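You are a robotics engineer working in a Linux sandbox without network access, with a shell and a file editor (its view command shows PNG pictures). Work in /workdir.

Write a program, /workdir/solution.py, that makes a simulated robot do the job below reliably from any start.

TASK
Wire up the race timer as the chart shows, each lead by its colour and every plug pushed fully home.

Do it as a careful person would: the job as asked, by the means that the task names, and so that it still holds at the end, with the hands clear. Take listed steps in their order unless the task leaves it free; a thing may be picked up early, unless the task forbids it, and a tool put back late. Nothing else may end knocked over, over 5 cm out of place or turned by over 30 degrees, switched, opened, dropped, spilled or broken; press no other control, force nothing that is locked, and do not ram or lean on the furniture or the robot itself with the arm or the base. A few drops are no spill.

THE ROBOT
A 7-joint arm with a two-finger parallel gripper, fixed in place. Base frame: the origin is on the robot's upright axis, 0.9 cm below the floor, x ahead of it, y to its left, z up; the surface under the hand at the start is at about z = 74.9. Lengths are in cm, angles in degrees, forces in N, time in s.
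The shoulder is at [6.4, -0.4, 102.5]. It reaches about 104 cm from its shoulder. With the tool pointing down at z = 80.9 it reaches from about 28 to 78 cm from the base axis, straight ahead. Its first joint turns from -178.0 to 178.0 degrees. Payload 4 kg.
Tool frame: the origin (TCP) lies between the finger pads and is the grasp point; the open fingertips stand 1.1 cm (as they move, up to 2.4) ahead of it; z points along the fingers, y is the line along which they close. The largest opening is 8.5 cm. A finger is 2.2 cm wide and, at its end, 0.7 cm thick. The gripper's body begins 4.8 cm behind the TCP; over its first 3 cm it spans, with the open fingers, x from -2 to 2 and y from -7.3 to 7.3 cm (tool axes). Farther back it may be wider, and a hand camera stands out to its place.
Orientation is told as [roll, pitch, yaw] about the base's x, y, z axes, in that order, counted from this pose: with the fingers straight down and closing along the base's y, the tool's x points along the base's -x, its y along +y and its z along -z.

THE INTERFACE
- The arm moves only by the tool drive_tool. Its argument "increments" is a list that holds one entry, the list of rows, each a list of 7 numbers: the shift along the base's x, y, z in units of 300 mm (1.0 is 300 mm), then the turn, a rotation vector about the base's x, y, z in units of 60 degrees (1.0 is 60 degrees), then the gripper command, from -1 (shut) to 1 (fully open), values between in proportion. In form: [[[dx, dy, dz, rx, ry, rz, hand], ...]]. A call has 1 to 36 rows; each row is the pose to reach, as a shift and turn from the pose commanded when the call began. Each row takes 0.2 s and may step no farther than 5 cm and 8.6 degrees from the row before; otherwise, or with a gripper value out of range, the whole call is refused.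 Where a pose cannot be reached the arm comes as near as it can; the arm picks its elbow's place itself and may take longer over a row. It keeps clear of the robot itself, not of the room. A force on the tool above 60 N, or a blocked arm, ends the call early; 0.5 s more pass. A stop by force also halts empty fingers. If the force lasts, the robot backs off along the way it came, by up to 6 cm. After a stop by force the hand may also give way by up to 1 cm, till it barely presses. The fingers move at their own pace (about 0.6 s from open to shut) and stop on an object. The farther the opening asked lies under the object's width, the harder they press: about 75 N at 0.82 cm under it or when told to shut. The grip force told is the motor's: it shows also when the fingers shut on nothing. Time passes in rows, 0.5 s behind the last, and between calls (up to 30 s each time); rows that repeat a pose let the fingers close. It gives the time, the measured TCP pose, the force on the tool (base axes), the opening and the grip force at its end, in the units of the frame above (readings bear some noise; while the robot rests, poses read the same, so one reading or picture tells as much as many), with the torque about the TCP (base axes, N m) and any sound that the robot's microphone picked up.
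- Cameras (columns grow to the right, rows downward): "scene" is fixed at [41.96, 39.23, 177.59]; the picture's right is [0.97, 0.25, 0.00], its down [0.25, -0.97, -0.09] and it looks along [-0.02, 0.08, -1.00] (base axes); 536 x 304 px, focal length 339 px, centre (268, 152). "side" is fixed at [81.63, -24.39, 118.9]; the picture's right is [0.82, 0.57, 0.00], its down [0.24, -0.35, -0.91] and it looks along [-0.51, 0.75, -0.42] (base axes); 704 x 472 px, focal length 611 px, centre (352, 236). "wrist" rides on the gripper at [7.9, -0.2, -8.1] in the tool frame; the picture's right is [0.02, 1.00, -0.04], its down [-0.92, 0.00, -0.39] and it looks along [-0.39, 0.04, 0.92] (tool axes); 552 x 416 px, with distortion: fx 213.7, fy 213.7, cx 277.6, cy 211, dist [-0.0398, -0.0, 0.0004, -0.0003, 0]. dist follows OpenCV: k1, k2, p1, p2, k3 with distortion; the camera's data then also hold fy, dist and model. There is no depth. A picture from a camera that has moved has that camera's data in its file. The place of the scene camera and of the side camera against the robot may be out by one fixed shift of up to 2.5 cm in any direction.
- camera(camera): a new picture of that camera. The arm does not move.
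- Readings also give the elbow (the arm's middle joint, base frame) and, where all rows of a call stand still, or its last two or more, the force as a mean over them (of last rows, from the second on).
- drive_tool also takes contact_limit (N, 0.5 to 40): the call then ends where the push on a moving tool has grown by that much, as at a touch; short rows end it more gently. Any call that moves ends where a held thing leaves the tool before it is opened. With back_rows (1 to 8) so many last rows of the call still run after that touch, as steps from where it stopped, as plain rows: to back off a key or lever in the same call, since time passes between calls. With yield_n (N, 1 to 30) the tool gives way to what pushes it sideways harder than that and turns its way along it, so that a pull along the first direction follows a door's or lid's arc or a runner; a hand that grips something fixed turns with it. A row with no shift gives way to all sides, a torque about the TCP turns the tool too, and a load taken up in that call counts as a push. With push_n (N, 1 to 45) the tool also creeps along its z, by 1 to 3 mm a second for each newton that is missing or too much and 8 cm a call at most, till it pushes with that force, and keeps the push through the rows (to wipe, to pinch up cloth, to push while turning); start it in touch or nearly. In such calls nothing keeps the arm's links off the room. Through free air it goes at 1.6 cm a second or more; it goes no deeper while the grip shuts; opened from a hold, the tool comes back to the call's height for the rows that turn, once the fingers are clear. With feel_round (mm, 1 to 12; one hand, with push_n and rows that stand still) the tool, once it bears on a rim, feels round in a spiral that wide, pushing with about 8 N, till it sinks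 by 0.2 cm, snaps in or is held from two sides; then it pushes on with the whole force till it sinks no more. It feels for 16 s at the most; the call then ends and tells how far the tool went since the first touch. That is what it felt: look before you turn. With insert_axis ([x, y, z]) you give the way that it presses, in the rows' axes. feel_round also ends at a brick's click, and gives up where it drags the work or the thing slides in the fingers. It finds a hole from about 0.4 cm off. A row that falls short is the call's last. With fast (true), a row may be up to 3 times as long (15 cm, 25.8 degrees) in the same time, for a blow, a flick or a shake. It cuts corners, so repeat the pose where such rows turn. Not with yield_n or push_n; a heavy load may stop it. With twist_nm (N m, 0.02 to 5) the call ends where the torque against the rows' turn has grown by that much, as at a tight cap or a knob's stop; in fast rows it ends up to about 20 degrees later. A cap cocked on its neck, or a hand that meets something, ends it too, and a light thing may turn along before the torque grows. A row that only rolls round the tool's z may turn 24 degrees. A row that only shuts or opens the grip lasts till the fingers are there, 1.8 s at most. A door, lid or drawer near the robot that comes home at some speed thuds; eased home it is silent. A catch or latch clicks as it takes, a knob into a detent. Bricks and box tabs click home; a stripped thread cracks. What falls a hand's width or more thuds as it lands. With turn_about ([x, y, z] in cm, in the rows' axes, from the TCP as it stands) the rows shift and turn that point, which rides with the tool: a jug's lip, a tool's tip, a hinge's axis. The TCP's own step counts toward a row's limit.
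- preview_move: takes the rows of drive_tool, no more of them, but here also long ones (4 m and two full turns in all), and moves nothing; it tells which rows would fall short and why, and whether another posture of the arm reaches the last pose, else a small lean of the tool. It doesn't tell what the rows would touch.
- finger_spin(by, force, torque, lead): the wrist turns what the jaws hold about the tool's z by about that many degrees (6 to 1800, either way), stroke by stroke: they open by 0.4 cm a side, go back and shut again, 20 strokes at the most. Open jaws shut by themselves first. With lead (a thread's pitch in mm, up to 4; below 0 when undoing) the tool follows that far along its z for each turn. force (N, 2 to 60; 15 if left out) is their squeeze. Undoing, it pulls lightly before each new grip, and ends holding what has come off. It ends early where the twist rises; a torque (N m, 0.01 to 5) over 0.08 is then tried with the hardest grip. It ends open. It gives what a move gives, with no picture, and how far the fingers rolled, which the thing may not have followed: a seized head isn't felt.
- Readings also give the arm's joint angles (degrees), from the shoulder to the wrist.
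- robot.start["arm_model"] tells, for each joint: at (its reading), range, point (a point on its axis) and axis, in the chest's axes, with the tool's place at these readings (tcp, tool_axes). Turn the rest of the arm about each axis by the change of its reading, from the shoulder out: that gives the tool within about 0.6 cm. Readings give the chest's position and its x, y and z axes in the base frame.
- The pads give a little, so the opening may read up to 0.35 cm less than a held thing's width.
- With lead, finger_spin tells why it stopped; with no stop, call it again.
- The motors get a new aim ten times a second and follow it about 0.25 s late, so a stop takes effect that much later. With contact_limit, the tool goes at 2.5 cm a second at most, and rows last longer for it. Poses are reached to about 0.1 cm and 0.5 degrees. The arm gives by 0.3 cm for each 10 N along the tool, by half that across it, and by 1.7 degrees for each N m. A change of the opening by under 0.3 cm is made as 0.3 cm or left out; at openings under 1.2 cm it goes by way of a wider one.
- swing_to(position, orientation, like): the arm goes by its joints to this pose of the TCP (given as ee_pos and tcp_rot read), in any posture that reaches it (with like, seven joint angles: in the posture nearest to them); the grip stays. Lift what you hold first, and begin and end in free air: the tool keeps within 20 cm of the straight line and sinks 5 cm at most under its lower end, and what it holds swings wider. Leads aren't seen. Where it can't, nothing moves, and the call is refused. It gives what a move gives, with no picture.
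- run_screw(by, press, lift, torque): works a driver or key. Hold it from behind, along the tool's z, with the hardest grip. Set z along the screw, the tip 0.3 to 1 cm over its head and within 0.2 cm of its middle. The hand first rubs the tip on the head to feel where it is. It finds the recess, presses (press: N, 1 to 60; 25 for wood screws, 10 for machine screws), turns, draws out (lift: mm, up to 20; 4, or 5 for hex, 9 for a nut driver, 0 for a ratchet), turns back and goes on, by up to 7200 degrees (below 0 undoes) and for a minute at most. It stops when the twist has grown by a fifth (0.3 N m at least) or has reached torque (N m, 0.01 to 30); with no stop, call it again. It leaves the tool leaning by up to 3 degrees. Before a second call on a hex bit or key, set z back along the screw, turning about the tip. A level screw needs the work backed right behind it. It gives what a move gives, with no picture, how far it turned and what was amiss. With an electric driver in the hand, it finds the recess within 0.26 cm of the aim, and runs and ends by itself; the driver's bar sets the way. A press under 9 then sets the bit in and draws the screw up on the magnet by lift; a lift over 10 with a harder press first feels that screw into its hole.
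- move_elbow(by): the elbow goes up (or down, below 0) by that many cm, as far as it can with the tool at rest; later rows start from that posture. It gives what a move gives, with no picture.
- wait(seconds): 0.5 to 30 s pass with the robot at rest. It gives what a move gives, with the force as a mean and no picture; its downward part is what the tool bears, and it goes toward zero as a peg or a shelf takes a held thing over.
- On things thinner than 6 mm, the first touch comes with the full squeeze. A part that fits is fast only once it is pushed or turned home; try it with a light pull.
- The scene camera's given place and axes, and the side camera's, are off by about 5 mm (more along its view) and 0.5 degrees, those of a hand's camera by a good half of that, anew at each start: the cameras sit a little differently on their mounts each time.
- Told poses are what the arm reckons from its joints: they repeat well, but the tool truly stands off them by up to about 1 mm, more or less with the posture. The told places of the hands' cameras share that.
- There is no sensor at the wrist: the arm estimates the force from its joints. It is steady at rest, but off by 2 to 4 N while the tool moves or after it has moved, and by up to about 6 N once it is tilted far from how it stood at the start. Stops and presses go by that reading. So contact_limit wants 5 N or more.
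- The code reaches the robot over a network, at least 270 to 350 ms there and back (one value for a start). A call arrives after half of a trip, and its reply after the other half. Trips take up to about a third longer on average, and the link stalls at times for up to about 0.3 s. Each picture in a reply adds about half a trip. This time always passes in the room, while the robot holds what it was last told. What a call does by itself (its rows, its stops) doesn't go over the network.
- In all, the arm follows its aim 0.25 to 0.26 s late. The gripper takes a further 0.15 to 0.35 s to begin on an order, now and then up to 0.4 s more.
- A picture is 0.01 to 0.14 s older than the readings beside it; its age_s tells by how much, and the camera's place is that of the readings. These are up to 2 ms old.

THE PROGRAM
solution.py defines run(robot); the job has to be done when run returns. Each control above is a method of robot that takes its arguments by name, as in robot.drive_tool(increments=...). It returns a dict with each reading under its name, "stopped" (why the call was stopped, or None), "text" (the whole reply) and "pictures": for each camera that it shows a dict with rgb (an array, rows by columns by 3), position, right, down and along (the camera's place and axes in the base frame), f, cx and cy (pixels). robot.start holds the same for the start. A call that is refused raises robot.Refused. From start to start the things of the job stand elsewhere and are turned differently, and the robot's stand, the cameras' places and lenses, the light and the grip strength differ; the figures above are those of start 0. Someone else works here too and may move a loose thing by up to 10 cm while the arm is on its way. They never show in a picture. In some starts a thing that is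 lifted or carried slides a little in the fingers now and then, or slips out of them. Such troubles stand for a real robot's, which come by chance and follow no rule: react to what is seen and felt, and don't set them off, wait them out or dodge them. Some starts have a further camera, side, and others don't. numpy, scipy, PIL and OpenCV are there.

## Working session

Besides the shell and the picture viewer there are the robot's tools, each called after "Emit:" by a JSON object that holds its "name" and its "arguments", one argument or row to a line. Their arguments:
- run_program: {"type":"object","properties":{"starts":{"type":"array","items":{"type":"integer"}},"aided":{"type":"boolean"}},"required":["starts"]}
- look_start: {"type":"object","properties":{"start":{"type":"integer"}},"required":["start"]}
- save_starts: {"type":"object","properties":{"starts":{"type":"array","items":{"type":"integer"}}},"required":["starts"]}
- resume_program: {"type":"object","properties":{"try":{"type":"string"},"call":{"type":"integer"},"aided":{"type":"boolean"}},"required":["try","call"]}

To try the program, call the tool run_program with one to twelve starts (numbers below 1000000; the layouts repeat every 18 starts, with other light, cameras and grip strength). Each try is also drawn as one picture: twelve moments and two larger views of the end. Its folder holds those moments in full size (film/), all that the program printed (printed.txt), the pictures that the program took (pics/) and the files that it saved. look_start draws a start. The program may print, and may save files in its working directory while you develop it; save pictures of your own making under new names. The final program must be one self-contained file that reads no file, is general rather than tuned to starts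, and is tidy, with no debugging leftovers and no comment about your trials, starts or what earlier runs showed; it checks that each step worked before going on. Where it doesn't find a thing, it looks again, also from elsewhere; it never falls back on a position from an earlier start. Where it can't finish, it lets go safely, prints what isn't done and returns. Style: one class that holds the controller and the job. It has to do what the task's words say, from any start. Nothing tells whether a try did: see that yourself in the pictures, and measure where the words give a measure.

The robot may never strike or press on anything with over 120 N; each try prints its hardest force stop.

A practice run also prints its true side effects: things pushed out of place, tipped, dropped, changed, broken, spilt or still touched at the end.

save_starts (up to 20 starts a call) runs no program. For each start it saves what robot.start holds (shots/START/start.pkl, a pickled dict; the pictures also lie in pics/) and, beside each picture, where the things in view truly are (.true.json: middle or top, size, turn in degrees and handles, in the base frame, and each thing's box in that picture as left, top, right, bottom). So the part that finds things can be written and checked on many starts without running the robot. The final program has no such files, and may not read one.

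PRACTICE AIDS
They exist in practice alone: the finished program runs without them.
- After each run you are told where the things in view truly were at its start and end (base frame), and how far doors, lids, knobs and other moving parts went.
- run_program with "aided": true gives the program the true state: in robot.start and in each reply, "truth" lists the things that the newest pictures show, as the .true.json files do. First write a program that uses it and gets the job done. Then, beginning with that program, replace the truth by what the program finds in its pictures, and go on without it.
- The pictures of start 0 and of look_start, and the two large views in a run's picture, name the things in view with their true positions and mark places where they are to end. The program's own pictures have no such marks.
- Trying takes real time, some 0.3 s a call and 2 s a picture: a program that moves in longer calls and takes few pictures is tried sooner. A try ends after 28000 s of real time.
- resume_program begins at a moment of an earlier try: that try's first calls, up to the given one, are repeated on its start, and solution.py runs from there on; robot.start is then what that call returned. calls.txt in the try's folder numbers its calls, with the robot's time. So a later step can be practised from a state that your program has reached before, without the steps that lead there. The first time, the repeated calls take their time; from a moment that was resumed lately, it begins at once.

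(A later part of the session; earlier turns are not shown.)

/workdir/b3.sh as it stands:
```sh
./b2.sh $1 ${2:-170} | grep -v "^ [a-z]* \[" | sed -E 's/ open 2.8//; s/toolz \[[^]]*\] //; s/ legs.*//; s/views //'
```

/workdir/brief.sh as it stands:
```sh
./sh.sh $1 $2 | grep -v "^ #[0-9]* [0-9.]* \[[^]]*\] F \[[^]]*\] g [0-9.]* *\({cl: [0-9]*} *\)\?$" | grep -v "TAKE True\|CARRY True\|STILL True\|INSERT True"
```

Emit:
{"name": "run_program", "arguments": {
  "starts": [48,49,50,51,52,53,37,41,42,43,44,45],
  "aided": true
}}

```text
start 48: the program ran to its end; ended at 816 s after 397 calls; force stops 0; side effects: none; picture: runs/013_start48/film.png
truly, at the start (base frame, cm): yellow timer lead middle [33.4, 52.9, 75.3]; yellow plug middle [27.5, 59.8, 75.7], turned -103.0 degrees; yellow plug middle [28.4, 45.2, 75.7], turned -71.0 degrees; green timer lead middle [30.1, 62.2, 75.2]; green plug middle [15.3, 63.2, 75.7], turned -16.0 degrees; green plug middle [41.3, 44.6, 75.7], turned 6.0 degrees; red timer lead middle [61.7, 22.5, 75.2]; red plug middle [62.5, 9.1, 75.7], turned -90.0 degrees; red plug middle [45.6, 25.7, 75.7], turned -42.0 degrees; blue timer lead middle [53.2, 20.5, 75.3]; blue plug middle [54.0, 12.5, 75.7], turned -35.0 degrees; blue plug middle [45.6, 17.9, 75.7], turned -32.0 degrees; wiring chart middle [63.3, 44.6, 88.2], turned -59.0 degrees
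truly, at the end (base frame, cm): yellow timer lead middle [20.1, 43.0, 86.5]; yellow plug middle [17.3, 46.4, 80.5], turned 28.0 degrees; yellow plug middle [22.7, 38.1, 80.5], turned 23.0 degrees; green timer lead middle [16.3, 44.2, 89.8]; green plug middle [11.8, 54.8, 79.5], turned 89.0 degrees; green plug middle [25.7, 33.6, 79.5], turned 68.0 degrees; red timer lead middle [44.7, 7.0, 84.0]; red plug middle [50.7, -4.6, 79.5], turned -57.0 degrees; red plug middle [36.8, 16.6, 79.5], turned -117.0 degrees; blue timer lead middle [42.6, 8.3, 86.7]; blue plug middle [45.3, 3.8, 80.3], turned -2.0 degrees; blue plug middle [39.8, 12.1, 80.3], turned -7.0 degrees
robot wall 940 cpu 74

start 49: the program ran to its end; ended at 820 s after 392 calls; force stops 0; side effects: none; picture: runs/013_start49/film.png
truly, at the start (base frame, cm): yellow timer lead middle [59.7, 28.9, 74.5]; yellow plug middle [54.2, 28.8, 74.9], turned -28.0 degrees; yellow plug middle [55.7, 23.9, 74.9], turned -94.0 degrees; green timer lead middle [73.3, 16.0, 74.5]; green plug middle [74.2, 27.4, 74.9], turned -83.0 degrees; green plug middle [59.9, 4.5, 74.9], turned -67.0 degrees; red timer lead middle [56.2, -25.6, 74.4]; red plug middle [45.0, -32.7, 74.9], turned -137.0 degrees; red plug middle [50.4, -8.5, 74.9], turned -115.0 degrees; blue timer lead middle [54.7, -21.8, 74.5]; blue plug middle [50.9, -27.9, 74.9], turned -86.0 degrees; blue plug middle [46.5, -16.3, 74.9], turned -106.0 degrees; wiring chart middle [79.0, -7.5, 88.0], turned -94.0 degrees
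truly, at the end (base frame, cm): yellow timer lead middle [44.8, 25.1, 85.6]; yellow plug middle [45.4, 29.8, 79.6], turned -17.0 degrees; yellow plug middle [43.5, 19.8, 79.6], turned -1.0 degrees; green timer lead middle [45.2, 25.3, 84.4]; green plug middle [47.5, 39.6, 78.7], turned -121.0 degrees; green plug middle [42.4, 14.6, 78.7], turned -111.0 degrees; red timer lead middle [33.7, -16.8, 88.2]; red plug middle [33.4, -30.0, 78.7], turned -91.0 degrees; red plug middle [38.5, -5.0, 78.7], turned -152.0 degrees; blue timer lead middle [37.2, -15.4, 85.5]; blue plug middle [35.4, -20.2, 79.4], turned 179.0 degrees; blue plug middle [37.4, -10.1, 79.4], turned -91.0 degrees
robot wall 970 cpu 67

start 50: the program ran to its end; ended at 983 s after 504 calls; force stops 0; side effects: none; picture: runs/013_start50/film.png
truly, at the start (base frame, cm): yellow timer lead middle [54.3, 25.4, 74.5]; yellow plug middle [45.9, 29.0, 75.0], turned -80.0 degrees; yellow plug middle [52.2, 17.0, 75.0], turned -55.0 degrees; green timer lead middle [66.7, 22.0, 74.8]; green plug middle [59.4, 36.2, 75.0], turned -67.0 degrees; green plug middle [57.5, 10.0, 75.0], turned -94.0 degrees; red timer lead middle [58.1, -3.4, 74.5]; red plug middle [49.4, -18.1, 75.0], turned -87.0 degrees; red plug middle [47.7, 10.9, 75.0], turned -87.0 degrees; blue timer lead middle [59.3, -8.9, 74.8]; blue plug middle [54.3, -11.4, 75.0], turned -123.0 degrees; blue plug middle [52.2, -4.0, 75.0], turned -93.0 degrees; wiring chart middle [78.6, 19.5, 88.2], turned -83.0 degrees
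truly, at the end (base frame, cm): yellow timer lead middle [36.7, 33.9, 86.1]; yellow plug middle [36.1, 38.2, 79.9], turned -3.0 degrees; yellow plug middle [36.7, 28.7, 79.9], turned 18.0 degrees; green timer lead middle [37.7, 33.1, 88.1]; green plug middle [35.6, 48.2, 78.9], turned -57.0 degrees; green plug middle [37.0, 23.3, 79.7], turned 21.0 degrees; red timer lead middle [35.3, -10.6, 85.8]; red plug middle [39.5, -22.7, 78.9], turned -77.0 degrees; red plug middle [38.1, 2.3, 78.9], turned -142.0 degrees; blue timer lead middle [39.8, -8.1, 85.9]; blue plug middle [39.0, -12.7, 79.7], turned -166.0 degrees; blue plug middle [38.5, -3.2, 79.7], turned -77.0 degrees
robot wall 1185 cpu 77

start 51: the program ran to its end; ended at 839 s after 388 calls; force stops 0; side effects: none; picture: runs/013_start51/film.png
truly, at the start (base frame, cm): yellow timer lead middle [50.9, 43.2, 74.8]; yellow plug middle [42.2, 40.1, 75.1], turned -50.0 degrees; yellow plug middle [51.5, 37.5, 75.1], turned -51.0 degrees; green timer lead middle [52.8, 50.6, 74.6]; green plug middle [40.4, 54.7, 75.1], turned -28.0 degrees; green plug middle [59.5, 31.7, 75.1], turned -5.0 degrees; red timer lead middle [56.0, 13.4, 74.6]; red plug middle [66.0, -5.5, 75.1], turned 10.0 degrees; red plug middle [44.0, 18.1, 75.1], turned -9.0 degrees; blue timer lead middle [59.4, -6.4, 74.7]; blue plug middle [52.9, -10.5, 75.1], turned -107.0 degrees; blue plug middle [54.0, -0.4, 75.1], turned -93.0 degrees; wiring chart middle [80.1, 19.8, 87.4], turned -86.0 degrees
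truly, at the end (base frame, cm): yellow timer lead middle [33.5, 39.8, 85.9]; yellow plug middle [32.5, 43.6, 79.9], turned 5.0 degrees; yellow plug middle [34.2, 33.7, 79.9], turned 19.0 degrees; green timer lead middle [35.2, 41.8, 85.3]; green plug middle [30.7, 53.4, 78.9], turned -45.0 degrees; green plug middle [35.1, 28.4, 78.9], turned 25.0 degrees; red timer lead middle [42.5, -4.1, 83.2]; red plug middle [43.0, -16.5, 78.9], turned -69.0 degrees; red plug middle [38.6, 8.5, 78.9], turned -130.0 degrees; blue timer lead middle [41.4, -1.4, 85.5]; blue plug middle [41.3, -6.7, 79.6], turned -159.0 degrees; blue plug middle [39.5, 3.3, 79.6], turned 49.0 degrees
robot wall 945 cpu 67

start 52: the program ran to its end; ended at 2114 s after 654 calls; force stops 0; side effects: none; picture: runs/013_start52/film.png
truly, at the start (base frame, cm): yellow timer lead middle [29.4, 71.7, 73.9]; yellow plug middle [21.4, 66.4, 74.3], turned -28.0 degrees; yellow plug middle [35.9, 66.3, 74.3], turned 7.0 degrees; green timer lead middle [33.2, 71.0, 74.3]; green plug middle [17.4, 68.5, 74.3], turned -23.0 degrees; green plug middle [42.5, 57.8, 74.7], turned -6.0 degrees; red timer lead middle [66.2, 30.1, 74.1]; red plug middle [67.0, 12.6, 74.3], turned -52.0 degrees; red plug middle [50.3, 38.1, 74.3], turned -81.0 degrees; blue timer lead middle [64.4, 31.0, 74.2]; blue plug middle [59.9, 22.9, 74.3], turned -43.0 degrees; blue plug middle [58.3, 32.0, 74.3], turned -57.0 degrees
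truly, at the end (base frame, cm): yellow timer lead middle [19.7, 53.1, 85.0]; yellow plug middle [16.7, 56.8, 79.0], turned 4.0 degrees; yellow plug middle [23.2, 48.8, 79.0], turned 44.0 degrees; green timer lead middle [21.5, 55.8, 84.4]; green plug middle [10.5, 64.7, 78.0], turned -30.0 degrees; green plug middle [26.5, 44.7, 78.0], turned -67.0 degrees; red timer lead middle [47.2, 20.7, 87.8]; red plug middle [55.0, 9.3, 78.0], turned -46.0 degrees; red plug middle [38.9, 29.3, 78.0], turned -91.0 degrees; blue timer lead middle [46.8, 21.6, 84.7]; blue plug middle [48.7, 17.1, 78.8], turned -104.0 degrees; blue plug middle [42.2, 25.2, 78.8], turned -132.0 degrees
DRAGGING 54
DRAGGING 62
DRAGGING 70
DRAGGING 79
DRAGGING 87
DRAGGING 96
DRAGGING 104
DRAGGING 112
DRAGGING 120
DRAGGING 128
DRAGGING 138
DRAGGING 149
DRAGGING 158
DRAGGING 167
DRAGGING 176
robot wall 1860 cpu 1197

start 53: the program ran to its end; ended at 991 s after 444 calls; force stops 0; side effects: none; picture: runs/013_start53/film.png
truly, at the start (base frame, cm): yellow timer lead middle [15.1, 63.7, 74.1]; yellow plug middle [7.1, 62.7, 74.5], turned -36.0 degrees; yellow plug middle [15.0, 56.6, 74.5], turned -58.0 degrees; green timer lead middle [22.9, 78.5, 74.1]; green plug middle [5.4, 81.1, 74.5], turned -47.0 degrees; green plug middle [25.5, 64.1, 74.5], turned -39.0 degrees; red timer lead middle [48.0, 50.8, 74.0]; red plug middle [59.1, 36.7, 74.5], turned 7.0 degrees; red plug middle [29.8, 53.4, 74.5], turned -42.0 degrees; blue timer lead middle [48.6, 41.0, 74.1]; blue plug middle [47.0, 36.4, 74.5], turned -73.0 degrees; blue plug middle [40.3, 37.9, 74.5], turned -45.0 degrees; wiring chart middle [44.8, 73.2, 88.1], turned -49.0 degrees
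truly, at the end (base frame, cm): yellow timer lead middle [5.2, 55.6, 85.5]; yellow plug middle [1.3, 58.4, 79.4], turned 12.0 degrees; yellow plug middle [9.2, 52.2, 79.4], turned 29.0 degrees; green timer lead middle [4.5, 56.7, 88.2]; green plug middle [-6.5, 64.5, 78.4], turned -4.0 degrees; green plug middle [13.4, 49.0, 78.4], turned 27.0 degrees; red timer lead middle [40.0, 26.6, 86.2]; red plug middle [49.4, 20.8, 78.4], turned -28.0 degrees; red plug middle [29.5, 36.3, 78.4], turned -78.0 degrees; blue timer lead middle [38.6, 30.3, 85.4]; blue plug middle [41.5, 26.9, 79.2], turned -98.0 degrees; blue plug middle [33.7, 33.0, 79.2], turned -118.0 degrees
robot wall 1126 cpu 115

start 37: the program ran to its end; ended at 870 s after 421 calls; force stops 0; side effects: none; picture: runs/013_start37/film.png
truly, at the start (base frame, cm): yellow timer lead middle [23.9, 62.0, 74.3]; yellow plug middle [16.8, 58.2, 74.7], turned -16.0 degrees; yellow plug middle [27.1, 54.9, 74.7], turned -25.0 degrees; green timer lead middle [28.0, 65.4, 74.3]; green plug middle [13.6, 70.7, 74.7], turned -53.0 degrees; green plug middle [34.6, 49.8, 74.7], turned -46.0 degrees; red timer lead middle [61.6, 41.2, 74.3]; red plug middle [62.2, 23.6, 74.7], turned -46.0 degrees; red plug middle [45.5, 46.2, 74.7], turned -51.0 degrees; blue timer lead middle [62.7, 39.3, 74.3]; blue plug middle [57.9, 32.8, 74.7], turned -83.0 degrees; blue plug middle [55.9, 43.6, 74.7], turned -75.0 degrees
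truly, at the end (base frame, cm): yellow timer lead middle [14.0, 50.2, 85.6]; yellow plug middle [10.2, 53.4, 79.5], turned 16.0 degrees; yellow plug middle [18.1, 47.1, 79.5], turned 40.0 degrees; green timer lead middle [11.7, 53.5, 83.4]; green plug middle [2.4, 59.6, 78.6], turned -19.0 degrees; green plug middle [22.2, 43.7, 78.6], turned 16.0 degrees; red timer lead middle [47.1, 22.0, 88.4]; red plug middle [57.7, 15.1, 78.6], turned -44.0 degrees; red plug middle [38.0, 31.0, 78.6], turned -89.0 degrees; blue timer lead middle [46.5, 25.8, 85.0]; blue plug middle [49.9, 21.4, 79.3], turned -89.0 degrees; blue plug middle [42.1, 27.7, 79.3], turned 88.0 degrees
robot wall 1035 cpu 87

start 41: the program ran to its end; ended at 829 s after 392 calls; force stops 0; side effects: none; picture: runs/013_start41/film.png
truly, at the start (base frame, cm): yellow timer lead middle [40.6, 43.8, 74.4]; yellow plug middle [36.0, 48.5, 74.8], turned -114.0 degrees; yellow plug middle [33.9, 45.1, 74.8], turned -134.0 degrees; green timer lead middle [49.4, 54.2, 74.3]; green plug middle [35.3, 59.2, 74.8], turned -40.0 degrees; green plug middle [52.1, 36.0, 74.8], turned -5.0 degrees; red timer lead middle [65.4, 16.7, 74.4]; red plug middle [61.3, 0.5, 74.8], turned -72.0 degrees; red plug middle [52.7, 23.5, 74.8], turned -60.0 degrees; blue timer lead middle [61.6, 19.4, 74.4]; blue plug middle [63.0, 13.2, 74.8], turned -48.0 degrees; blue plug middle [52.7, 16.7, 74.8], turned -37.0 degrees
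truly, at the end (base frame, cm): yellow timer lead middle [23.9, 41.5, 86.0]; yellow plug middle [21.4, 44.9, 79.7], turned 24.0 degrees; yellow plug middle [26.8, 37.0, 79.8], turned 24.0 degrees; green timer lead middle [26.1, 44.0, 86.8]; green plug middle [15.8, 53.1, 78.7], turned -51.0 degrees; green plug middle [29.9, 32.5, 78.8], turned 14.0 degrees; red timer lead middle [47.7, 6.7, 86.9]; red plug middle [55.8, -5.5, 78.7], turned -21.0 degrees; red plug middle [41.7, 15.1, 78.7], turned -36.0 degrees; blue timer lead middle [47.7, 6.3, 85.9]; blue plug middle [50.1, 2.7, 79.6], turned -130.0 degrees; blue plug middle [44.8, 10.6, 79.5], turned -160.0 degrees
robot wall 1011 cpu 77

start 42: the program ran to its end; ended at 1164 s after 539 calls; force stops 0; side effects: none; picture: runs/013_start42/film.png
truly, at the start (base frame, cm): yellow timer lead middle [30.5, 70.1, 75.1]; yellow plug middle [22.6, 67.7, 75.5], turned -50.0 degrees; yellow plug middle [30.5, 62.6, 75.5], turned -36.0 degrees; green timer lead middle [30.5, 73.3, 75.0]; green plug middle [17.9, 68.3, 75.5], turned 11.0 degrees; green plug middle [41.0, 62.5, 75.5], turned -50.0 degrees; red timer lead middle [65.8, 47.6, 75.0]; red plug middle [76.6, 29.8, 75.5], turned -1.0 degrees; red plug middle [49.8, 48.9, 75.5], turned -26.0 degrees; blue timer lead middle [65.8, 40.3, 75.1]; blue plug middle [62.4, 34.1, 75.5], turned -72.0 degrees; blue plug middle [57.0, 42.0, 75.5], turned -84.0 degrees
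truly, at the end (base frame, cm): yellow timer lead middle [17.0, 55.3, 86.7]; yellow plug middle [13.5, 57.7, 80.5], turned 11.0 degrees; yellow plug middle [21.1, 51.9, 80.5], turned 43.0 degrees; green timer lead middle [15.8, 59.4, 84.7]; green plug middle [5.6, 63.9, 79.5], turned 2.0 degrees; green plug middle [25.4, 48.6, 79.5], turned 13.0 degrees; red timer lead middle [50.5, 26.7, 89.6]; red plug middle [61.8, 20.4, 79.5], turned -38.0 degrees; red plug middle [42.0, 35.8, 79.5], turned -78.0 degrees; blue timer lead middle [50.0, 29.7, 86.7]; blue plug middle [53.9, 26.6, 80.3], turned -38.0 degrees; blue plug middle [46.3, 32.3, 80.3], turned 63.0 degrees
A failed
robot wall 1387 cpu 101

start 43: the program ran to its end; ended at 949 s after 434 calls; force stops 0; side effects: none; picture: runs/013_start43/film.png
truly, at the start (base frame, cm): yellow timer lead middle [56.5, 52.8, 73.7]; yellow plug middle [49.8, 51.4, 74.1], turned -20.0 degrees; yellow plug middle [57.8, 44.0, 74.1], turned -25.0 degrees; green timer lead middle [60.2, 54.6, 73.6]; green plug middle [44.1, 59.6, 74.1], turned -67.0 degrees; green plug middle [60.5, 39.1, 74.1], turned -46.0 degrees; red timer lead middle [78.6, 18.5, 73.6]; red plug middle [83.7, 3.3, 74.1], turned -65.0 degrees; red plug middle [63.9, 20.8, 74.1], turned -10.0 degrees; blue timer lead middle [76.4, 15.1, 73.7]; blue plug middle [70.0, 9.8, 74.1], turned -74.0 degrees; blue plug middle [70.4, 17.0, 74.1], turned -70.0 degrees
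truly, at the end (base frame, cm): yellow timer lead middle [40.2, 44.4, 84.4]; yellow plug middle [36.2, 48.3, 78.7], turned -6.0 degrees; yellow plug middle [42.0, 39.4, 78.7], turned -66.0 degrees; green timer lead middle [38.7, 46.1, 86.7]; green plug middle [30.6, 56.6, 77.7], turned -52.0 degrees; green plug middle [44.9, 35.2, 77.7], turned -16.0 degrees; red timer lead middle [66.6, 11.3, 83.2]; red plug middle [70.0, -2.5, 77.7], turned -51.0 degrees; red plug middle [55.7, 19.0, 77.7], turned -40.0 degrees; blue timer lead middle [61.8, 11.1, 84.5]; blue plug middle [64.5, 5.9, 78.5], turned 11.0 degrees; blue plug middle [58.6, 14.7, 78.5], turned 9.0 degrees
robot wall 1080 cpu 75

start 44: the program ran to its end; ended at 781 s after 385 calls; force stops 0; side effects: none; picture: runs/013_start44/film.png
truly, at the start (base frame, cm): yellow timer lead middle [17.1, 62.7, 75.0]; yellow plug middle [9.3, 60.4, 75.4], turned -25.0 degrees; yellow plug middle [22.6, 54.3, 75.4], turned 10.0 degrees; green timer lead middle [25.9, 68.0, 74.9]; green plug middle [9.8, 73.6, 75.4], turned -45.0 degrees; green plug middle [35.8, 49.1, 75.4], turned 5.0 degrees; red timer lead middle [63.3, 43.0, 74.9]; red plug middle [66.5, 30.4, 75.4], turned -71.0 degrees; red plug middle [43.8, 45.2, 75.4], turned -56.0 degrees; blue timer lead middle [56.1, 34.5, 75.0]; blue plug middle [55.0, 28.1, 75.4], turned -63.0 degrees; blue plug middle [48.1, 32.3, 75.4], turned -40.0 degrees
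truly, at the end (base frame, cm): yellow timer lead middle [11.8, 51.3, 86.2]; yellow plug middle [7.3, 53.5, 80.2], turned 11.0 degrees; yellow plug middle [15.4, 47.7, 80.2], turned -36.0 degrees; green timer lead middle [9.5, 52.3, 89.5]; green plug middle [-0.9, 59.3, 79.2], turned -16.0 degrees; green plug middle [19.7, 44.6, 79.2], turned 19.0 degrees; red timer lead middle [48.9, 27.1, 84.0]; red plug middle [56.9, 18.0, 79.2], turned -46.0 degrees; red plug middle [36.3, 32.7, 79.2], turned -86.0 degrees; blue timer lead middle [45.3, 27.4, 86.1]; blue plug middle [48.8, 23.8, 80.0], turned -90.0 degrees; blue plug middle [40.7, 29.6, 80.0], turned -26.0 degrees
robot wall 900 cpu 72

start 45: the program ran to its end; ended at 1084 s after 506 calls; force stops 0; side effects: none; picture: runs/013_start45/film.png
truly, at the start (base frame, cm): yellow timer lead middle [44.5, 55.0, 73.6]; yellow plug middle [37.0, 53.0, 74.0], turned -41.0 degrees; yellow plug middle [45.3, 46.6, 74.0], turned -19.0 degrees; green timer lead middle [43.5, 69.7, 73.5]; green plug middle [25.6, 76.2, 74.0], turned -59.0 degrees; green plug middle [54.0, 51.8, 74.0], turned 6.0 degrees; red timer lead middle [75.2, 40.5, 73.5]; red plug middle [78.6, 23.3, 74.0], turned -43.0 degrees; red plug middle [59.7, 43.0, 74.0], turned -33.0 degrees; blue timer lead middle [63.9, 35.6, 73.6]; blue plug middle [68.7, 26.7, 74.0], turned 0.0 degrees; blue plug middle [54.5, 35.1, 74.0], turned -48.0 degrees
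truly, at the end (base frame, cm): yellow timer lead middle [27.9, 49.5, 84.8]; yellow plug middle [23.9, 52.3, 78.7], turned 5.0 degrees; yellow plug middle [31.2, 45.3, 78.8], turned -9.0 degrees; green timer lead middle [25.8, 49.6, 87.7]; green plug middle [16.8, 59.4, 77.8], turned -49.0 degrees; green plug middle [34.9, 41.6, 77.8], turned -5.0 degrees; red timer lead middle [58.0, 18.2, 88.0]; red plug middle [67.5, 9.7, 77.8], turned -9.0 degrees; red plug middle [49.4, 27.4, 77.8], turned -23.0 degrees; blue timer lead middle [58.1, 22.2, 83.3]; blue plug middle [60.4, 16.6, 78.6], turned -51.0 degrees; blue plug middle [53.1, 23.7, 78.6], turned -29.0 degrees
robot wall 1187 cpu 107
```

```bash
cd /workdir && cat b2.sh; grep -n -E "^(AFTER|PRESS|INSERT|PLAN|CHOSEN|CHECK)|snap|pop" runs/013_start50/dev.txt | cut -c1-200 | tail -50
```

```text
./brief.sh $1 ${2:-190} | grep -v "^HELD\|^PRESS\|'snap'\|feel_round\|^AFTER\|^DONE\|robot wall" | sed -E 's/ err \[[^]]*\] truetilt/ tt/; s/socket //; s/ hold \[[^]]*\]//; s/ flat=.//'
182:AFTER D true body bottom - ring [-0.05 -0.05  0.09] 1
200:PLAN SUPPLY socket SUPPLY cost 1.6/12.3 slant 65 hold [-0.02  0.    2.29] open 2.8 toolz [-0.42 -0.06 -0.91] -> at [-0.   25.5   3.97] head 85 legs 5
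201:CHOSEN SUPPLY 
223:  #180 drive t 355.1 [36.07, 36.25, 80.88] F [-1.8, 3.5, 8.9] g 1.48 q [13, 59, -3, 132, 68, -66, 12]   {'heard': 'snap'}
228:PRESS 15 True tool-home [ 0.04  0.07 -0.63] room 0.05
230:PRESS 44 True tool-home [ 0.04  0.07 -0.63] room 0.05
241:PRESS 44 True tool-home [ 0.07  0.65 -0.61] room 0.07
252:PRESS 44 True tool-home [ 0.04  0.66 -0.62] room 0.05
254:INSERT True
259:AFTER SUPPLY true body bottom - ring [0.09 0.03 0.05] 1
280:PLAN A socket A cost 3.0/10.2 slant 65 hold [-0.38 -0.    1.78] open 2.8 toolz [-0.48  0.4  -0.78] -> at [-0.   15.99  3.97] head 105 legs 3
281:CHOSEN A 
301:  #242 drive t 459.9 [37.17, 27.28, 81.24] F [-1.5, 2.0, 12.6] g 1.52 q [-21, 64, -31, 114, -50, 45, 155]   {'heard': 'snap'}
306:PRESS 15 True tool-home [ 0.02  0.06 -0.43] room 0.34
308:PRESS 44 True tool-home [ 0.03  0.06 -0.47] room 0.30
310:INSERT True
314:AFTER A true body bottom - ring [0.05 0.03 0.05] 0
333:PLAN START socket START cost 3.2/14.8 slant 88 hold [-0.34  0.    1.88] open 2.8 toolz [-0.03 -0.01 -1.  ] -> at [ 5.2  38.5   6.04] head 30 legs 6
334:CHOSEN START 
363:  #289 drive t 556.8 [34.05, 47.23, 80.28] F [-2.2, 1.6, 7.5] g 1.48 q [86, 79, 0, 121, -54, -101, -17]   {'heard': 'snap'}
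368:PRESS 15 True tool-home [ 0.09 -0.   -0.5 ] room 0.43
370:PRESS 44 True tool-home [ 0.09 -0.   -0.5 ] room 0.43
372:INSERT True
377:AFTER START true body bottom - ring [ 0.05 -0.05  0.09] 0
396:PLAN B socket B cost 1.7/11.8 slant 65 hold [-0.02 -0.    2.29] open 2.8 toolz [-0.1  -0.41 -0.91] -> at [-0.   10.48  6.04] head 105 legs 4
397:CHOSEN B 
424:  #331 drive t 625.9 [37.63, 21.32, 81.01] F [-1.5, 2.0, 8.5] g 1.52 q [-29, 64, -31, 112, -40, 50, 152]   {'heard': 'snap'}
427:PRESS 15 True tool-home [ 0.03  0.03 -0.26] room 0.42
429:PRESS 44 True tool-home [ 0.03  0.02 -0.33] room 0.35
431:INSERT True
435:AFTER B true body bottom - ring [0.04 0.02 0.09] 0
450:PLAN GOAL socket GOAL cost 0.5/11.9 slant 72 hold [-0.14  0.    2.2 ] open 2.8 toolz [-0.31 -0.   -0.95] -> at [  5.91 -34.46   6.04] head 10 legs 5
451:CHOSEN GOAL 
479:  #371 drive t 708.7 [37.56, -23.13, 80.77] F [-1.6, 0.3, 6.0] g 1.48 q [-83, 64, 3, 130, 93, -73, 15]   {'heard': 'snap'}
485:PRESS 15 True tool-home [ 0.06 -0.03 -0.68] room 0.05
487:PRESS 44 True tool-home [ 0.06 -0.03 -0.68] room 0.05
499:PRESS 44 True tool-home [ 0.61  0.12 -0.69] room 0.04
507:PRESS 44 True tool-home [ 0.59  0.1  -0.11] room 0.62
509:INSERT True
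513:AFTER GOAL true body bottom - ring [-0.05 -0.07  0.09] 0
531:PLAN C socket C cost 0.6/11.0 slant 72 hold [-0.14 -0.    2.2 ] open 2.8 toolz [-0.13  0.28 -0.95] -> at [  0.   -10.48   6.04] head -55 legs 4
532:CHOSEN C 
562:PLAN C socket C cost 0.6/10.8 slant 72 hold [-0.14 -0.    2.2 ] open 2.8 toolz [-0.14  0.28 -0.95] -> at [  0.   -10.48   6.04] head -55 legs 4
563:CHOSEN C 
590:  #457 drive t 873.3 [36.86, 3.95, 80.69] F [-2.9, 0.9, 8.3] g 1.48 q [66, 65, 1, 130, -112, -65, -14]   {'heard': 'snap'}
594:PRESS 15 True tool-home [ 0.01 -0.08 -0.41] room 0.32
596:PRESS 44 True tool-home [ 0.03 -0.07 -0.48] room 0.25
598:INSERT True
602:AFTER C true body bottom - ring [-0.04 -0.04  0.09] 0
604:CHECK
```

```bash
cd /workdir && ./b3.sh runs/013_start52 | head -120
```

```text
LOCATE yellow 8..10 t 73.7 
INSPECT yellow [ 9.61 29.97 -3.27] az-157 tilt90 flaw 0.17 tt 90
PLAN SUPPLY SUPPLY cost 25.1/39.9 slant 83 open 2.1 -> at [ 0. 25.5 3.83] head 55
INSPECT yellow [20.86 20.8 -3.27] az-122 tilt90 flaw 0.19 tt 90
PLAN A A cost 14.9/35.3 slant 83 open 2.1 -> at [ 0. 15.11 3.83] head 55
CHOSEN laying None cost 0.4/26.1 slant 95 -> at [ 9.79 20.84 -0.17] head 12
LAYDOWN
LOCATE yellow 14..16 t 132.9 
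INSPECT yellow [ 9.88 21.18 -3.27] az-131 tilt90 flaw 0.16 tt 90
PLAN SUPPLY SUPPLY cost 0.9/10.7 slant 78 -> at [ 0. 25.5 3.83] head 55
CHOSEN SUPPLY 
SUPPLY True t 186.1 call 83
LOCATE yellow 21..23 t 219.7 
INSPECT yellow [11.08 25.82 -1.59] az-92 tilt9 flaw 0.17 tt 9
PLAN A A cost 0.8/6.7 slant 65 -> at [-0. 15.11 3.83] head 95
CHOSEN A 
A True t 266.7 call 124
LOCATE blue 29..31 t 297.8 
INSPECT blue [ 12.47 -28.03 -3.27] az-171 tilt90 flaw 0.17 tt 89
PLAN DISPLAY DISPLAY cost 1.2/11.2 slant 72 -> at [ 3.44 -30.41 4.28] head -55
CHOSEN DISPLAY 
DISPLAY True t 370.3 call 169
LOCATE blue 37..39 t 403.9 
INSPECT blue [ 14.48 -25.46 -2.08] az35 tilt50 flaw 0.12 tt 51
PLAN D D cost 6.6/13.8 slant 65 -> at [ 0. -15.11 4.28] head -80
CHOSEN D 
D True t 458.8 call 214
LOCATE green 45..47 t 473.6 
INSPECT green [ 8.72 34.53 -3.27] az-152 tilt90 flaw 0.17 tt 90
PLAN START None
INSPECT green [21.28 10.81 -2.59] az-124 tilt74 flaw 0.12 tt 74
PLAN B B cost 0.6/11.7 slant 72 -> at [0. 9.91 5.78] head -15
CHOSEN B 
B True t 536.8 call 256
TRAVEL failed [ 90.3 68.1 -26.8 125.1 -79.3 -98.3 -5.2] [ 88.79 50.69 0. 50.87 19.96 83.39 -84.04]
TRAVEL failed [ 90.3 68.1 -26.8 125.1 -79.3 -98.3 -5.2] [ 88.84 43.82 0. 53.66 19.27 83.75 -72.93]
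TRAVEL failed [ 90.3 68.1 -26.8 125.1 -79.3 -98.3 -5.2] [ 87.08 41.02 0. 56.24 19.78 82.63 -70.41]
TRAVEL failed [ 90.3 68.1 -26.8 125.1 -79.3 -98.3 -5.2] [ 85.51 40.66 0. 64.33 17.38 72.32 -94.64]
TRAVEL failed [ 90.3 68.1 -26.8 125.1 -79.3 -98.3 -5.2] [ 85.3 25.65 0. 108.41 40.13 25.18 -78.12]
TRAVEL failed [ 90.3 68.1 -26.8 125.1 -79.3 -98.3 -5.2] [ 78.48 16.26 0. 128.35 -85.79 -6.16 60.54]
TRAVEL failed [ 90.3 68.1 -26.8 125.1 -79.3 -98.3 -5.2] [ 74.27 18.41 0. 118.15 9.47 12.83 -26.67]
TRAVEL failed [ 90.3 68.1 -26.8 125.1 -79.3 -98.3 -5.2] [ 88.09 32.87 0. 89.24 26.48 40.84 -80.82]
TRAVEL failed [ 90.3 68.1 -26.8 125.1 -79.3 -98.3 -5.2] [ 57.45 28.72 0. 106.96 -45.26 30.18 46.94]
TRAVEL failed [ 90.3 68.1 -26.8 125.1 -79.3 -98.3 -5.2] [ 51.14 23.79 0. 99.73 -38.42 45.45 37.75]
TRAVEL failed [ 90.3 68.1 -26.8 125.1 -79.3 -98.3 -5.2] [ 64.54 26.67 0. 104.97 -23.72 25.38 15.07]
TRAVEL failed [ 90.3 68.1 -26.8 125.1 -79.3 -98.3 -5.2] [ 59.63 27.37 0. 100.32 -27.06 35.65 38.62]
DRAGGING 54
TRAVEL failed [ 90.3 68.1 -26.8 125.1 -79.3 -98.3 -5.2] [70.09 57.85 0. 40.11 -0. 82.04 0.1 ]
TRAVEL failed [ 90.3 68.1 -26.9 125.1 -79.3 -98.4 -5.1] [70.09 57.85 0. 40.11 -0. 82.04 60.1 ]
TRAVEL failed [ 90.3 68.1 -26.9 125.1 -79.3 -98.4 -5.1] [ 70.09 57.85 0. 40.11 -0. 82.04 -59.9 ]
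TRAVEL failed [ 90.3 68.1 -26.9 125.1 -79.3 -98.4 -5.1] [70.09 58. 0. 23.33 -0. 98.67 0.1 ]
TRAVEL failed [ 90.3 68.1 -26.9 125.1 -79.3 -98.4 -5.1] [ 87.41 64.52 0. 23.83 17.08 95.64 -84.95]
TRAVEL failed [ 90.3 68.1 -26.9 125.1 -79.3 -98.4 -5.1] [ 84.94 41.15 0. 74.11 18.71 59.1 -69.3 ]
TRAVEL failed [ 90.3 68.1 -26.9 125.1 -79.3 -98.4 -5.1] [ 86.55 36.48 0. 81.33 24.39 55.59 -73.27]
TRAVEL failed [ 90.3 68.1 -26.9 125.1 -79.3 -98.4 -5.1] [ 83.66 57.7 0. 30.17 11.61 96.25 -78.42]
TRAVEL failed [ 90.3 68.1 -26.9 125.1 -79.3 -98.4 -5.1] [ 85.89 18.75 0. 131.78 -73.67 -19.81 47.46]
TRAVEL failed [ 90.3 68.1 -26.9 125.1 -79.3 -98.4 -5.1] [ 85.41 19.76 0. 120.94 65.84 16.19 -108.11]
TRAVEL failed [ 90.3 68.1 -26.9 125.1 -79.3 -98.4 -5.1] [ 85.51 23.19 0. 115.46 59.73 17.24 -110.21]
TRAVEL failed [ 90.3 68.1 -26.9 125.1 -79.3 -98.4 -5.1] [ 74.51 27.39 0. 101.49 4.17 26.81 -29.13]
TRAVEL failed [ 90.3 68.1 -26.9 125.1 -79.3 -98.4 -5.1] [ 49.15 38.04 0. 76.69 -24.96 59.34 31.81]
TRAVEL failed [ 90.3 68.1 -26.9 125.1 -79.3 -98.4 -5.1] [ 47.36 19.68 0. 113.29 -53.33 37.97 61.1 ]
TRAVEL failed [ 90.3 68.1 -26.9 125.1 -79.3 -98.4 -5.1] [ 46.2 37.56 0. 73.05 -27.51 66.9 33.88]
TRAVEL failed [ 90.3 68.1 -26.9 125.1 -79.3 -98.4 -5.1] [ 50.36 43.43 0. 65.91 -23.73 72.68 26.13]
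LOCATE green 57..59 t 550.9 
TRAVEL failed [ 90.3 68.1 -26.9 125.1 -79.3 -98.4 -5.1] [ 56.15 21.03 0. 102.3 -26.23 47.62 -32.1 ]
TRAVEL failed [ 90.3 68.1 -26.9 125.1 -79.3 -98.4 -5.1] [ 17.35 34.17 0. 140.89 86.04 -48.21 -12.4 ]
TRAVEL failed [ 90.3 68.1 -26.9 125.1 -79.3 -98.4 -5.1] [ 25.83 31.36 0. 119.7 -51.01 48.47 120.51]
TRAVEL failed [ 90.3 68.1 -26.9 125.1 -79.3 -98.4 -5.1] [74.9 31.11 0. 85.25 19.91 63.7 39.24]
TRAVEL failed [ 90.3 68.1 -26.9 125.1 -79.3 -98.4 -5.1] [ 57.98 27.13 0. 95.08 -21.68 52.7 -61.27]
TRAVEL failed [ 90.3 68.1 -26.9 125.1 -79.3 -98.4 -5.1] [ 15.46 42.92 0. 136.07 86.72 -52.71 -5.48]
TRAVEL failed [ 90.3 68.1 -26.9 125.1 -79.3 -98.4 -5.1] [ 53.31 23.22 0. 100.22 -28.19 50.62 -27.39]
TRAVEL failed [ 90.3 68.1 -26.9 125.1 -79.3 -98.4 -5.1] [ 17.58 28.77 0. 135.71 -81.29 45.58 134.22]
INSPECT green [0.71 9.75 0.74] az165 tilt40 flaw 0.10 tt 0
PLAN START None
CORDPULL None cost 6.8/13.6 slant -80 -> at [15.57 12.97 3.64] head 65
CHOSEN pull None cost 6.8/35.6 slant -80 -> at [15.57 12.97 3.64] head 65
TRAVEL failed [ 90.3 68.1 -26.9 125.1 -79.3 -98.4 -5.1] [64.49 42. 0. 79.21 2.95 60.08 62.3 ]
TRAVEL failed [ 90.3 68.1 -26.9 125.1 -79.3 -98.4 -5.1] [ 84.18 53.81 0. 46.37 14.8 76.04 -94.67]
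TRAVEL failed [ 90.3 68.1 -26.9 125.1 -79.3 -98.4 -5.1] [ 86.94 29.7 0. 87.14 21.74 53.79 -82.53]
TRAVEL failed [ 90.3 68.1 -26.9 125.1 -79.3 -98.4 -5.1] [ 87.81 39.27 0. 77.4 23.08 60.97 -79.21]
TRAVEL failed [ 90.3 68.1 -26.9 125.1 -79.3 -98.4 -5.1] [ 77.69 45.9 0. 48.88 8. 84.92 -70.56]
TRAVEL failed [ 90.3 68.1 -26.9 125.1 -79.3 -98.4 -5.1] [ 80.83 15.59 0. 111.56 26.11 28.28 -47.96]
TRAVEL failed [ 90.3 68.1 -26.9 125.1 -79.3 -98.4 -5.1] [ 77.33 16.7 0. 116.75 12.8 12.89 -33.72]
TRAVEL failed [ 90.3 68.1 -26.9 125.1 -79.3 -98.4 -5.1] [ 84.22 15.83 0. 111.75 28.02 27.79 -49.95]
TRAVEL failed [ 90.3 68.1 -26.9 125.1 -79.3 -98.4 -5.1] [ 82.6 33.12 0. 83.35 21.16 53.76 -48.3 ]
TRAVEL failed [ 90.3 68.1 -26.9 125.1 -79.3 -98.4 -5.1] [ 48.98 36.93 0. 90.19 -38.84 47.38 42.56]
TRAVEL failed [ 90.3 68.1 -26.9 125.1 -79.3 -98.4 -5.1] [ 43.85 28.32 0. 99.01 -44.53 48.16 55.25]
TRAVEL failed [ 90.3 68.1 -26.9 125.1 -79.3 -98.4 -5.1] [ 61.72 26.79 0. 95.76 -20.99 40.24 9.18]
TRAVEL failed [ 90.3 68.1 -26.9 125.1 -79.3 -98.4 -5.1] [ 54.07 33.24 0. 85.59 -25.13 51.47 15.99]
DRAGGING 62
TRAVEL failed [ 90.3 68.1 -26.9 125.1 -79.3 -98.4 -5.1] [70.09 57.85 0. 40.11 -0. 82.04 0.1 ]
TRAVEL failed [ 90.3 68.1 -26.9 125.1 -79.3 -98.4 -5.1] [70.09 57.85 0. 40.11 -0. 82.04 60.1 ]
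TRAVEL failed [ 90.3 68.1 -26.9 125.1 -79.3 -98.4 -5.1] [ 70.09 57.85 0. 40.11 -0. 82.04 -59.9 ]
TRAVEL failed [ 90.3 68.1 -26.9 125.1 -79.3 -98.4 -5.1] [70.09 58. 0. 23.33 -0. 98.67 0.1 ]
TRAVEL failed [ 90.3 68.1 -26.9 125.1 -79.3 -98.4 -5.1] [ 84.88 55.97 0. 40.75 15.23 83.6 -93.56]
TRAVEL failed [ 90.3 68.1 -26.9 125.1 -79.3 -98.4 -5.1] [ 83.24 41.94 0. 61.94 14.88 70.53 -78.43]
TRAVEL failed [ 90.3 68.1 -26.9 125.1 -79.3 -98.4 -5.1] [ 88.4 33.56 0. 86.98 24.99 49.56 -76.38]
TRAVEL failed [ 90.3 68.1 -26.9 125.1 -79.3 -98.4 -5.1] [ 80.98 54.59 0. 32.52 13. 97.76 -59. ]
TRAVEL failed [ 90.3 68.1 -26.9 125.1 -79.3 -98.4 -5.1] [ 86.45 16.41 0. 114.02 32.72 21.78 -66.31]
TRAVEL failed [ 90.3 68.1 -26.9 125.1 -79.3 -98.4 -5.1] [ 83.94 31.96 0. 85.88 16.41 45.05 -50.12]
TRAVEL failed [ 90.3 68.1 -26.9 125.1 -79.3 -98.4 -5.1] [ 89.73 21.04 0. 103.51 35.34 41.8 -88.61]
TRAVEL failed [ 90.3 68.1 -26.9 125.1 -79.3 -98.4 -5.1] [ 69.27 21.07 0. 105.71 1.54 29.79 -23.1 ]
TRAVEL failed [ 90.3 68.1 -26.9 125.1 -79.3 -98.4 -5.1] [ 52.57 34.62 0. 90.85 -32.89 47.59 38.09]
TRAVEL failed [ 90.3 68.1 -26.9 125.1 -79.3 -98.4 -5.1] [ 61.13 32.9 0. 85.6 -21.76 50.38 7.58]
TRAVEL failed [ 90.3 68.1 -26.9 125.1 -79.3 -98.4 -5.1] [ 58.49 22.48 0. 106.11 -26.11 30.64 35.44]
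TRAVEL failed [ 90.3 68.1 -26.9 125.1 -79.3 -98.4 -5.1] [ 40.33 25.44 0. 90.54 -31.59 56.98 44.07]
LOCATE green 65..67 t 608.9 
TRAVEL failed [ 90.3 68.1 -26.9 125.1 -79.3 -98.4 -5.1] [ 18.93 42.18 0. 138.34 81.57 -50.78 -14.82]
TRAVEL failed [ 90.3 68.1 -26.9 125.1 -79.3 -98.4 -5.1] [ 18.06 32.55 0. 126.46 -64.3 47.5 136.49]
TRAVEL failed [ 90.3 68.1 -26.9 125.1 -79.3 -98.4 -5.1] [ 65.22 32.97 0. 84.51 -6.65 62.06 -69.84]
TRAVEL failed [ 90.3 68.1 -26.9 125.1 -79.3 -98.4 -5.1] [ 72.09 22.96 0. 95.75 0.35 51.04 -74.85]
TRAVEL failed [ 90.3 68.1 -26.9 125.1 -79.3 -98.4 -5.1] [ 27.16 30.1 0. 128.96 -71.88 37.05 121.57]
TRAVEL failed [ 90.3 68.1 -26.9 125.1 -79.3 -98.4 -5.1] [ 24.81 22.59 0. 137.15 -73.82 41.45 128.66]
TRAVEL failed [ 90.3 68.1 -26.9 125.1 -79.3 -98.4 -5.1] [ 63.91 37.09 0. 72.83 -10.61 71.89 -70.86]
TRAVEL failed [ 90.3 68.1 -26.9 125.1 -79.3 -98.4 -5.1] [ 21.42 35.9 0. 134.93 90.81 -43.71 -12.12]
INSPECT green [0.68 9.74 0.78] az165 tilt42 flaw 0.11 tt 0
PLAN START None
CORDPULL None cost 6.9/13.3 slant -80 -> at [14.57 11.64 3.64] head 54
CHOSEN pull None cost 6.9/44.3 slant -80 -> at [14.57 11.64 3.64] head 54
TRAVEL failed [ 90.3 68.1 -26.9 125.1 -79.3 -98.4 -5.1] [62.53 40.84 0. 80.64 2.31 60. 52.69]
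```

```bash
cd /workdir && cat t18.py; python3 t18.py runs/013_start50; sed -n 420,450p runs/013_start50/dev.txt | cut -c1-220; grep -n heard runs/013_start50/dev.txt | cut -c1-220
```

```text
from ld import *
for d in sys.argv[1:]:
    j,V=load(d); print(d,'size %.3f'%j.row.size, sorted({t['name'] for v in V for t in v.truth or []}) if d==sys.argv[1] else '')
    for name,c in j.seated.items():
        seq=[]
        for v in V:
            for t in v.truth or []:
                if t['name']==c+' plug' and np.linalg.norm(np.array(t['centre'][:2])-j.sockets[name][:2])<0.4 and t['centre'][2]<j.sockets[name][2]+2.0:
                    e=(t['centre'][2],t['tilt'],t['yaw'])
                    if not seq or seq[-1][1][0]!=e[0]: seq.append((v.index,e))
        if len(seq)>1: print('  ',name,seq)
runs/013_start50 size 1.008 ['blue plug', 'blue timer lead', 'green plug', 'green timer lead', 'red plug', 'red timer lead', 'wiring chart', 'yellow plug', 'yellow timer lead']
   B [(51, (78.9, 0, 18.0)), (71, (79.7, 0, 21.0))]
  #327 drive t 621.6 [37.63, 21.31, 81.95] F [-1.5, 0.0, 8.1] g 1.52 q [-29, 63, -31, 112, -40, 50, 152]   
  #328 drive t 622.6 [37.63, 21.32, 81.76] F [-1.6, 0.7, 8.4] g 1.52 q [-29, 63, -31, 112, -40, 50, 152]   
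  #329 drive t 623.8 [37.63, 21.3, 81.45] F [-1.5, 2.2, 7.9] g 1.52 q [-29, 64, -31, 112, -40, 50, 152]   
  #330 drive t 624.9 [37.63, 21.32, 81.21] F [-1.4, 2.2, 8.2] g 1.52 q [-29, 64, -31, 112, -40, 50, 152]   
  #331 drive t 625.9 [37.63, 21.32, 81.01] F [-1.5, 2.0, 8.5] g 1.52 q [-29, 64, -31, 112, -40, 50, 152]   {'heard': 'snap'}
  #332 drive t 626.9 [37.63, 21.32, 80.87] F [-0.5, 1.5, 18.2] g 1.48 q [-29, 65, -31, 112, -40, 50, 152]   
  #333 drive t 628.0 [37.64, 21.34, 80.77] F [-0.5, 2.7, 18.6] g 1.48 q [-29, 65, -31, 112, -40, 50, 153]   
PRESS 15 True tool-home [ 0.03  0.03 -0.26] room 0.42
  #334 drive t 629.0 [37.64, 21.33, 80.7] F [-2.0, 2.2, 18.6] g 1.52 q [-29, 65, -31, 111, -40, 50, 152]   
PRESS 44 True tool-home [ 0.03  0.02 -0.33] room 0.35
  #335 drive t 630.1 [37.62, 21.35, 80.71] F [-1.8, 1.1, 3.1] g 1.48 q [-29, 65, -31, 112, -40, 49, 152]   
INSERT True
  #336 drive t 631.5 [37.61, 21.39, 80.61] F [-1.9, 1.6, -0.4] g 2.8 q [-29, 64, -31, 112, -40, 49, 152]   
  #337 drive t 634.0 [38.77, 17.85, 82.28] F [-2.8, 3.7, -2.5] g 2.8 q [-32, 62, -29, 109, -37, 55, 150]  {'contact_limit': 15} 
  #338 photo 51
AFTER B true body bottom - ring [0.04 0.02 0.09] 0
B True t 634.0 call 338
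  #339 swing t 640.9 [41.89, 4.6, 93.88] F [-1.1, 1.2, -1.4] g 2.8 q [-9, 14, -14, 113, -2, 51, 44] dq 0  
  #340 swing t 647.2 [45.24, -2.89, 91.83] F [-1.9, 0.2, -0.1] g 2.8 q [16, 18, 2, 117, 33, 46, -60] dq 2  
  #341 photo 52
  #342 swing t 652.8 [36.1, -8.15, 97.84] F [-1.5, 0.8, -2.3] g 2.8 q [-16, -13, 0, 140, -3, 24, 15] dq 2  
  #343 photo 53
  #344 swing t 657.7 [42.02, -17.18, 96.07] F [-2.0, 0.9, -0.7] g 2.8 q [-44, 22, -2, 100, -24, 68, 83] dq 2  
  #345 photo 54
LOCATE red views 52..54 t 657.7 
     red [11.04 -2.39 -3.46] az179 tilt90 flat=1 flaw 0.17 err [-0.07  0.11 -0.08] truetilt 90 
     red [ 11.1  -31.46  -3.46] az-179 tilt90 flat=1 flaw 0.19 err [-0.08  0.04 -0.08] truetilt 90
  #346 swing t 665.8 [45.94, -31.14, 82.12] F [-0.5, 1.7, -0.9] g 2.8 q [-53, 52, -1, 77, -25, 70, 92] dq 1  
  #347 photo 55
INSPECT red [ 11.1  -31.43  -3.46] az-179 tilt90 flat=1 flaw 0.16 err [-0.08  0.08 -0.08] truetilt 90
PLAN GOAL socket GOAL cost 0.5/11.9 slant 72 hold [-0.14  0.    2.2 ] open 2.8 toolz [-0.31 -0.   -0.95] -> at [  5.91 -34.46   6.04] head 10 legs 5
59:  #49 drive t 126.8 [38.52, -10.66, 80.93] F [-1.0, 1.5, 9.7] g 1.48 q [28, 58, -5, 130, -104, -67, -10]   {'heard': 'snap'}
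145:  #119 drive t 249.2 [38.07, -1.71, 81.16] F [-1.2, 1.5, 7.2] g 1.52 q [43, 52, 0, 124, -122, -61, 4]   {'heard': 'snap'}
223:  #180 drive t 355.1 [36.07, 36.25, 80.88] F [-1.8, 3.5, 8.9] g 1.48 q [13, 59, -3, 132, 68, -66, 12]   {'heard': 'snap'}
301:  #242 drive t 459.9 [37.17, 27.28, 81.24] F [-1.5, 2.0, 12.6] g 1.52 q [-21, 64, -31, 114, -50, 45, 155]   {'heard': 'snap'}
363:  #289 drive t 556.8 [34.05, 47.23, 80.28] F [-2.2, 1.6, 7.5] g 1.48 q [86, 79, 0, 121, -54, -101, -17]   {'heard': 'snap'}
424:  #331 drive t 625.9 [37.63, 21.32, 81.01] F [-1.5, 2.0, 8.5] g 1.52 q [-29, 64, -31, 112, -40, 50, 152]   {'heard': 'snap'}
479:  #371 drive t 708.7 [37.56, -23.13, 80.77] F [-1.6, 0.3, 6.0] g 1.48 q [-83, 64, 3, 130, 93, -73, 15]   {'heard': 'snap'}
590:  #457 drive t 873.3 [36.86, 3.95, 80.69] F [-2.9, 0.9, 8.3] g 1.48 q [66, 65, 1, 130, -112, -65, -14]   {'heard': 'snap'}
```

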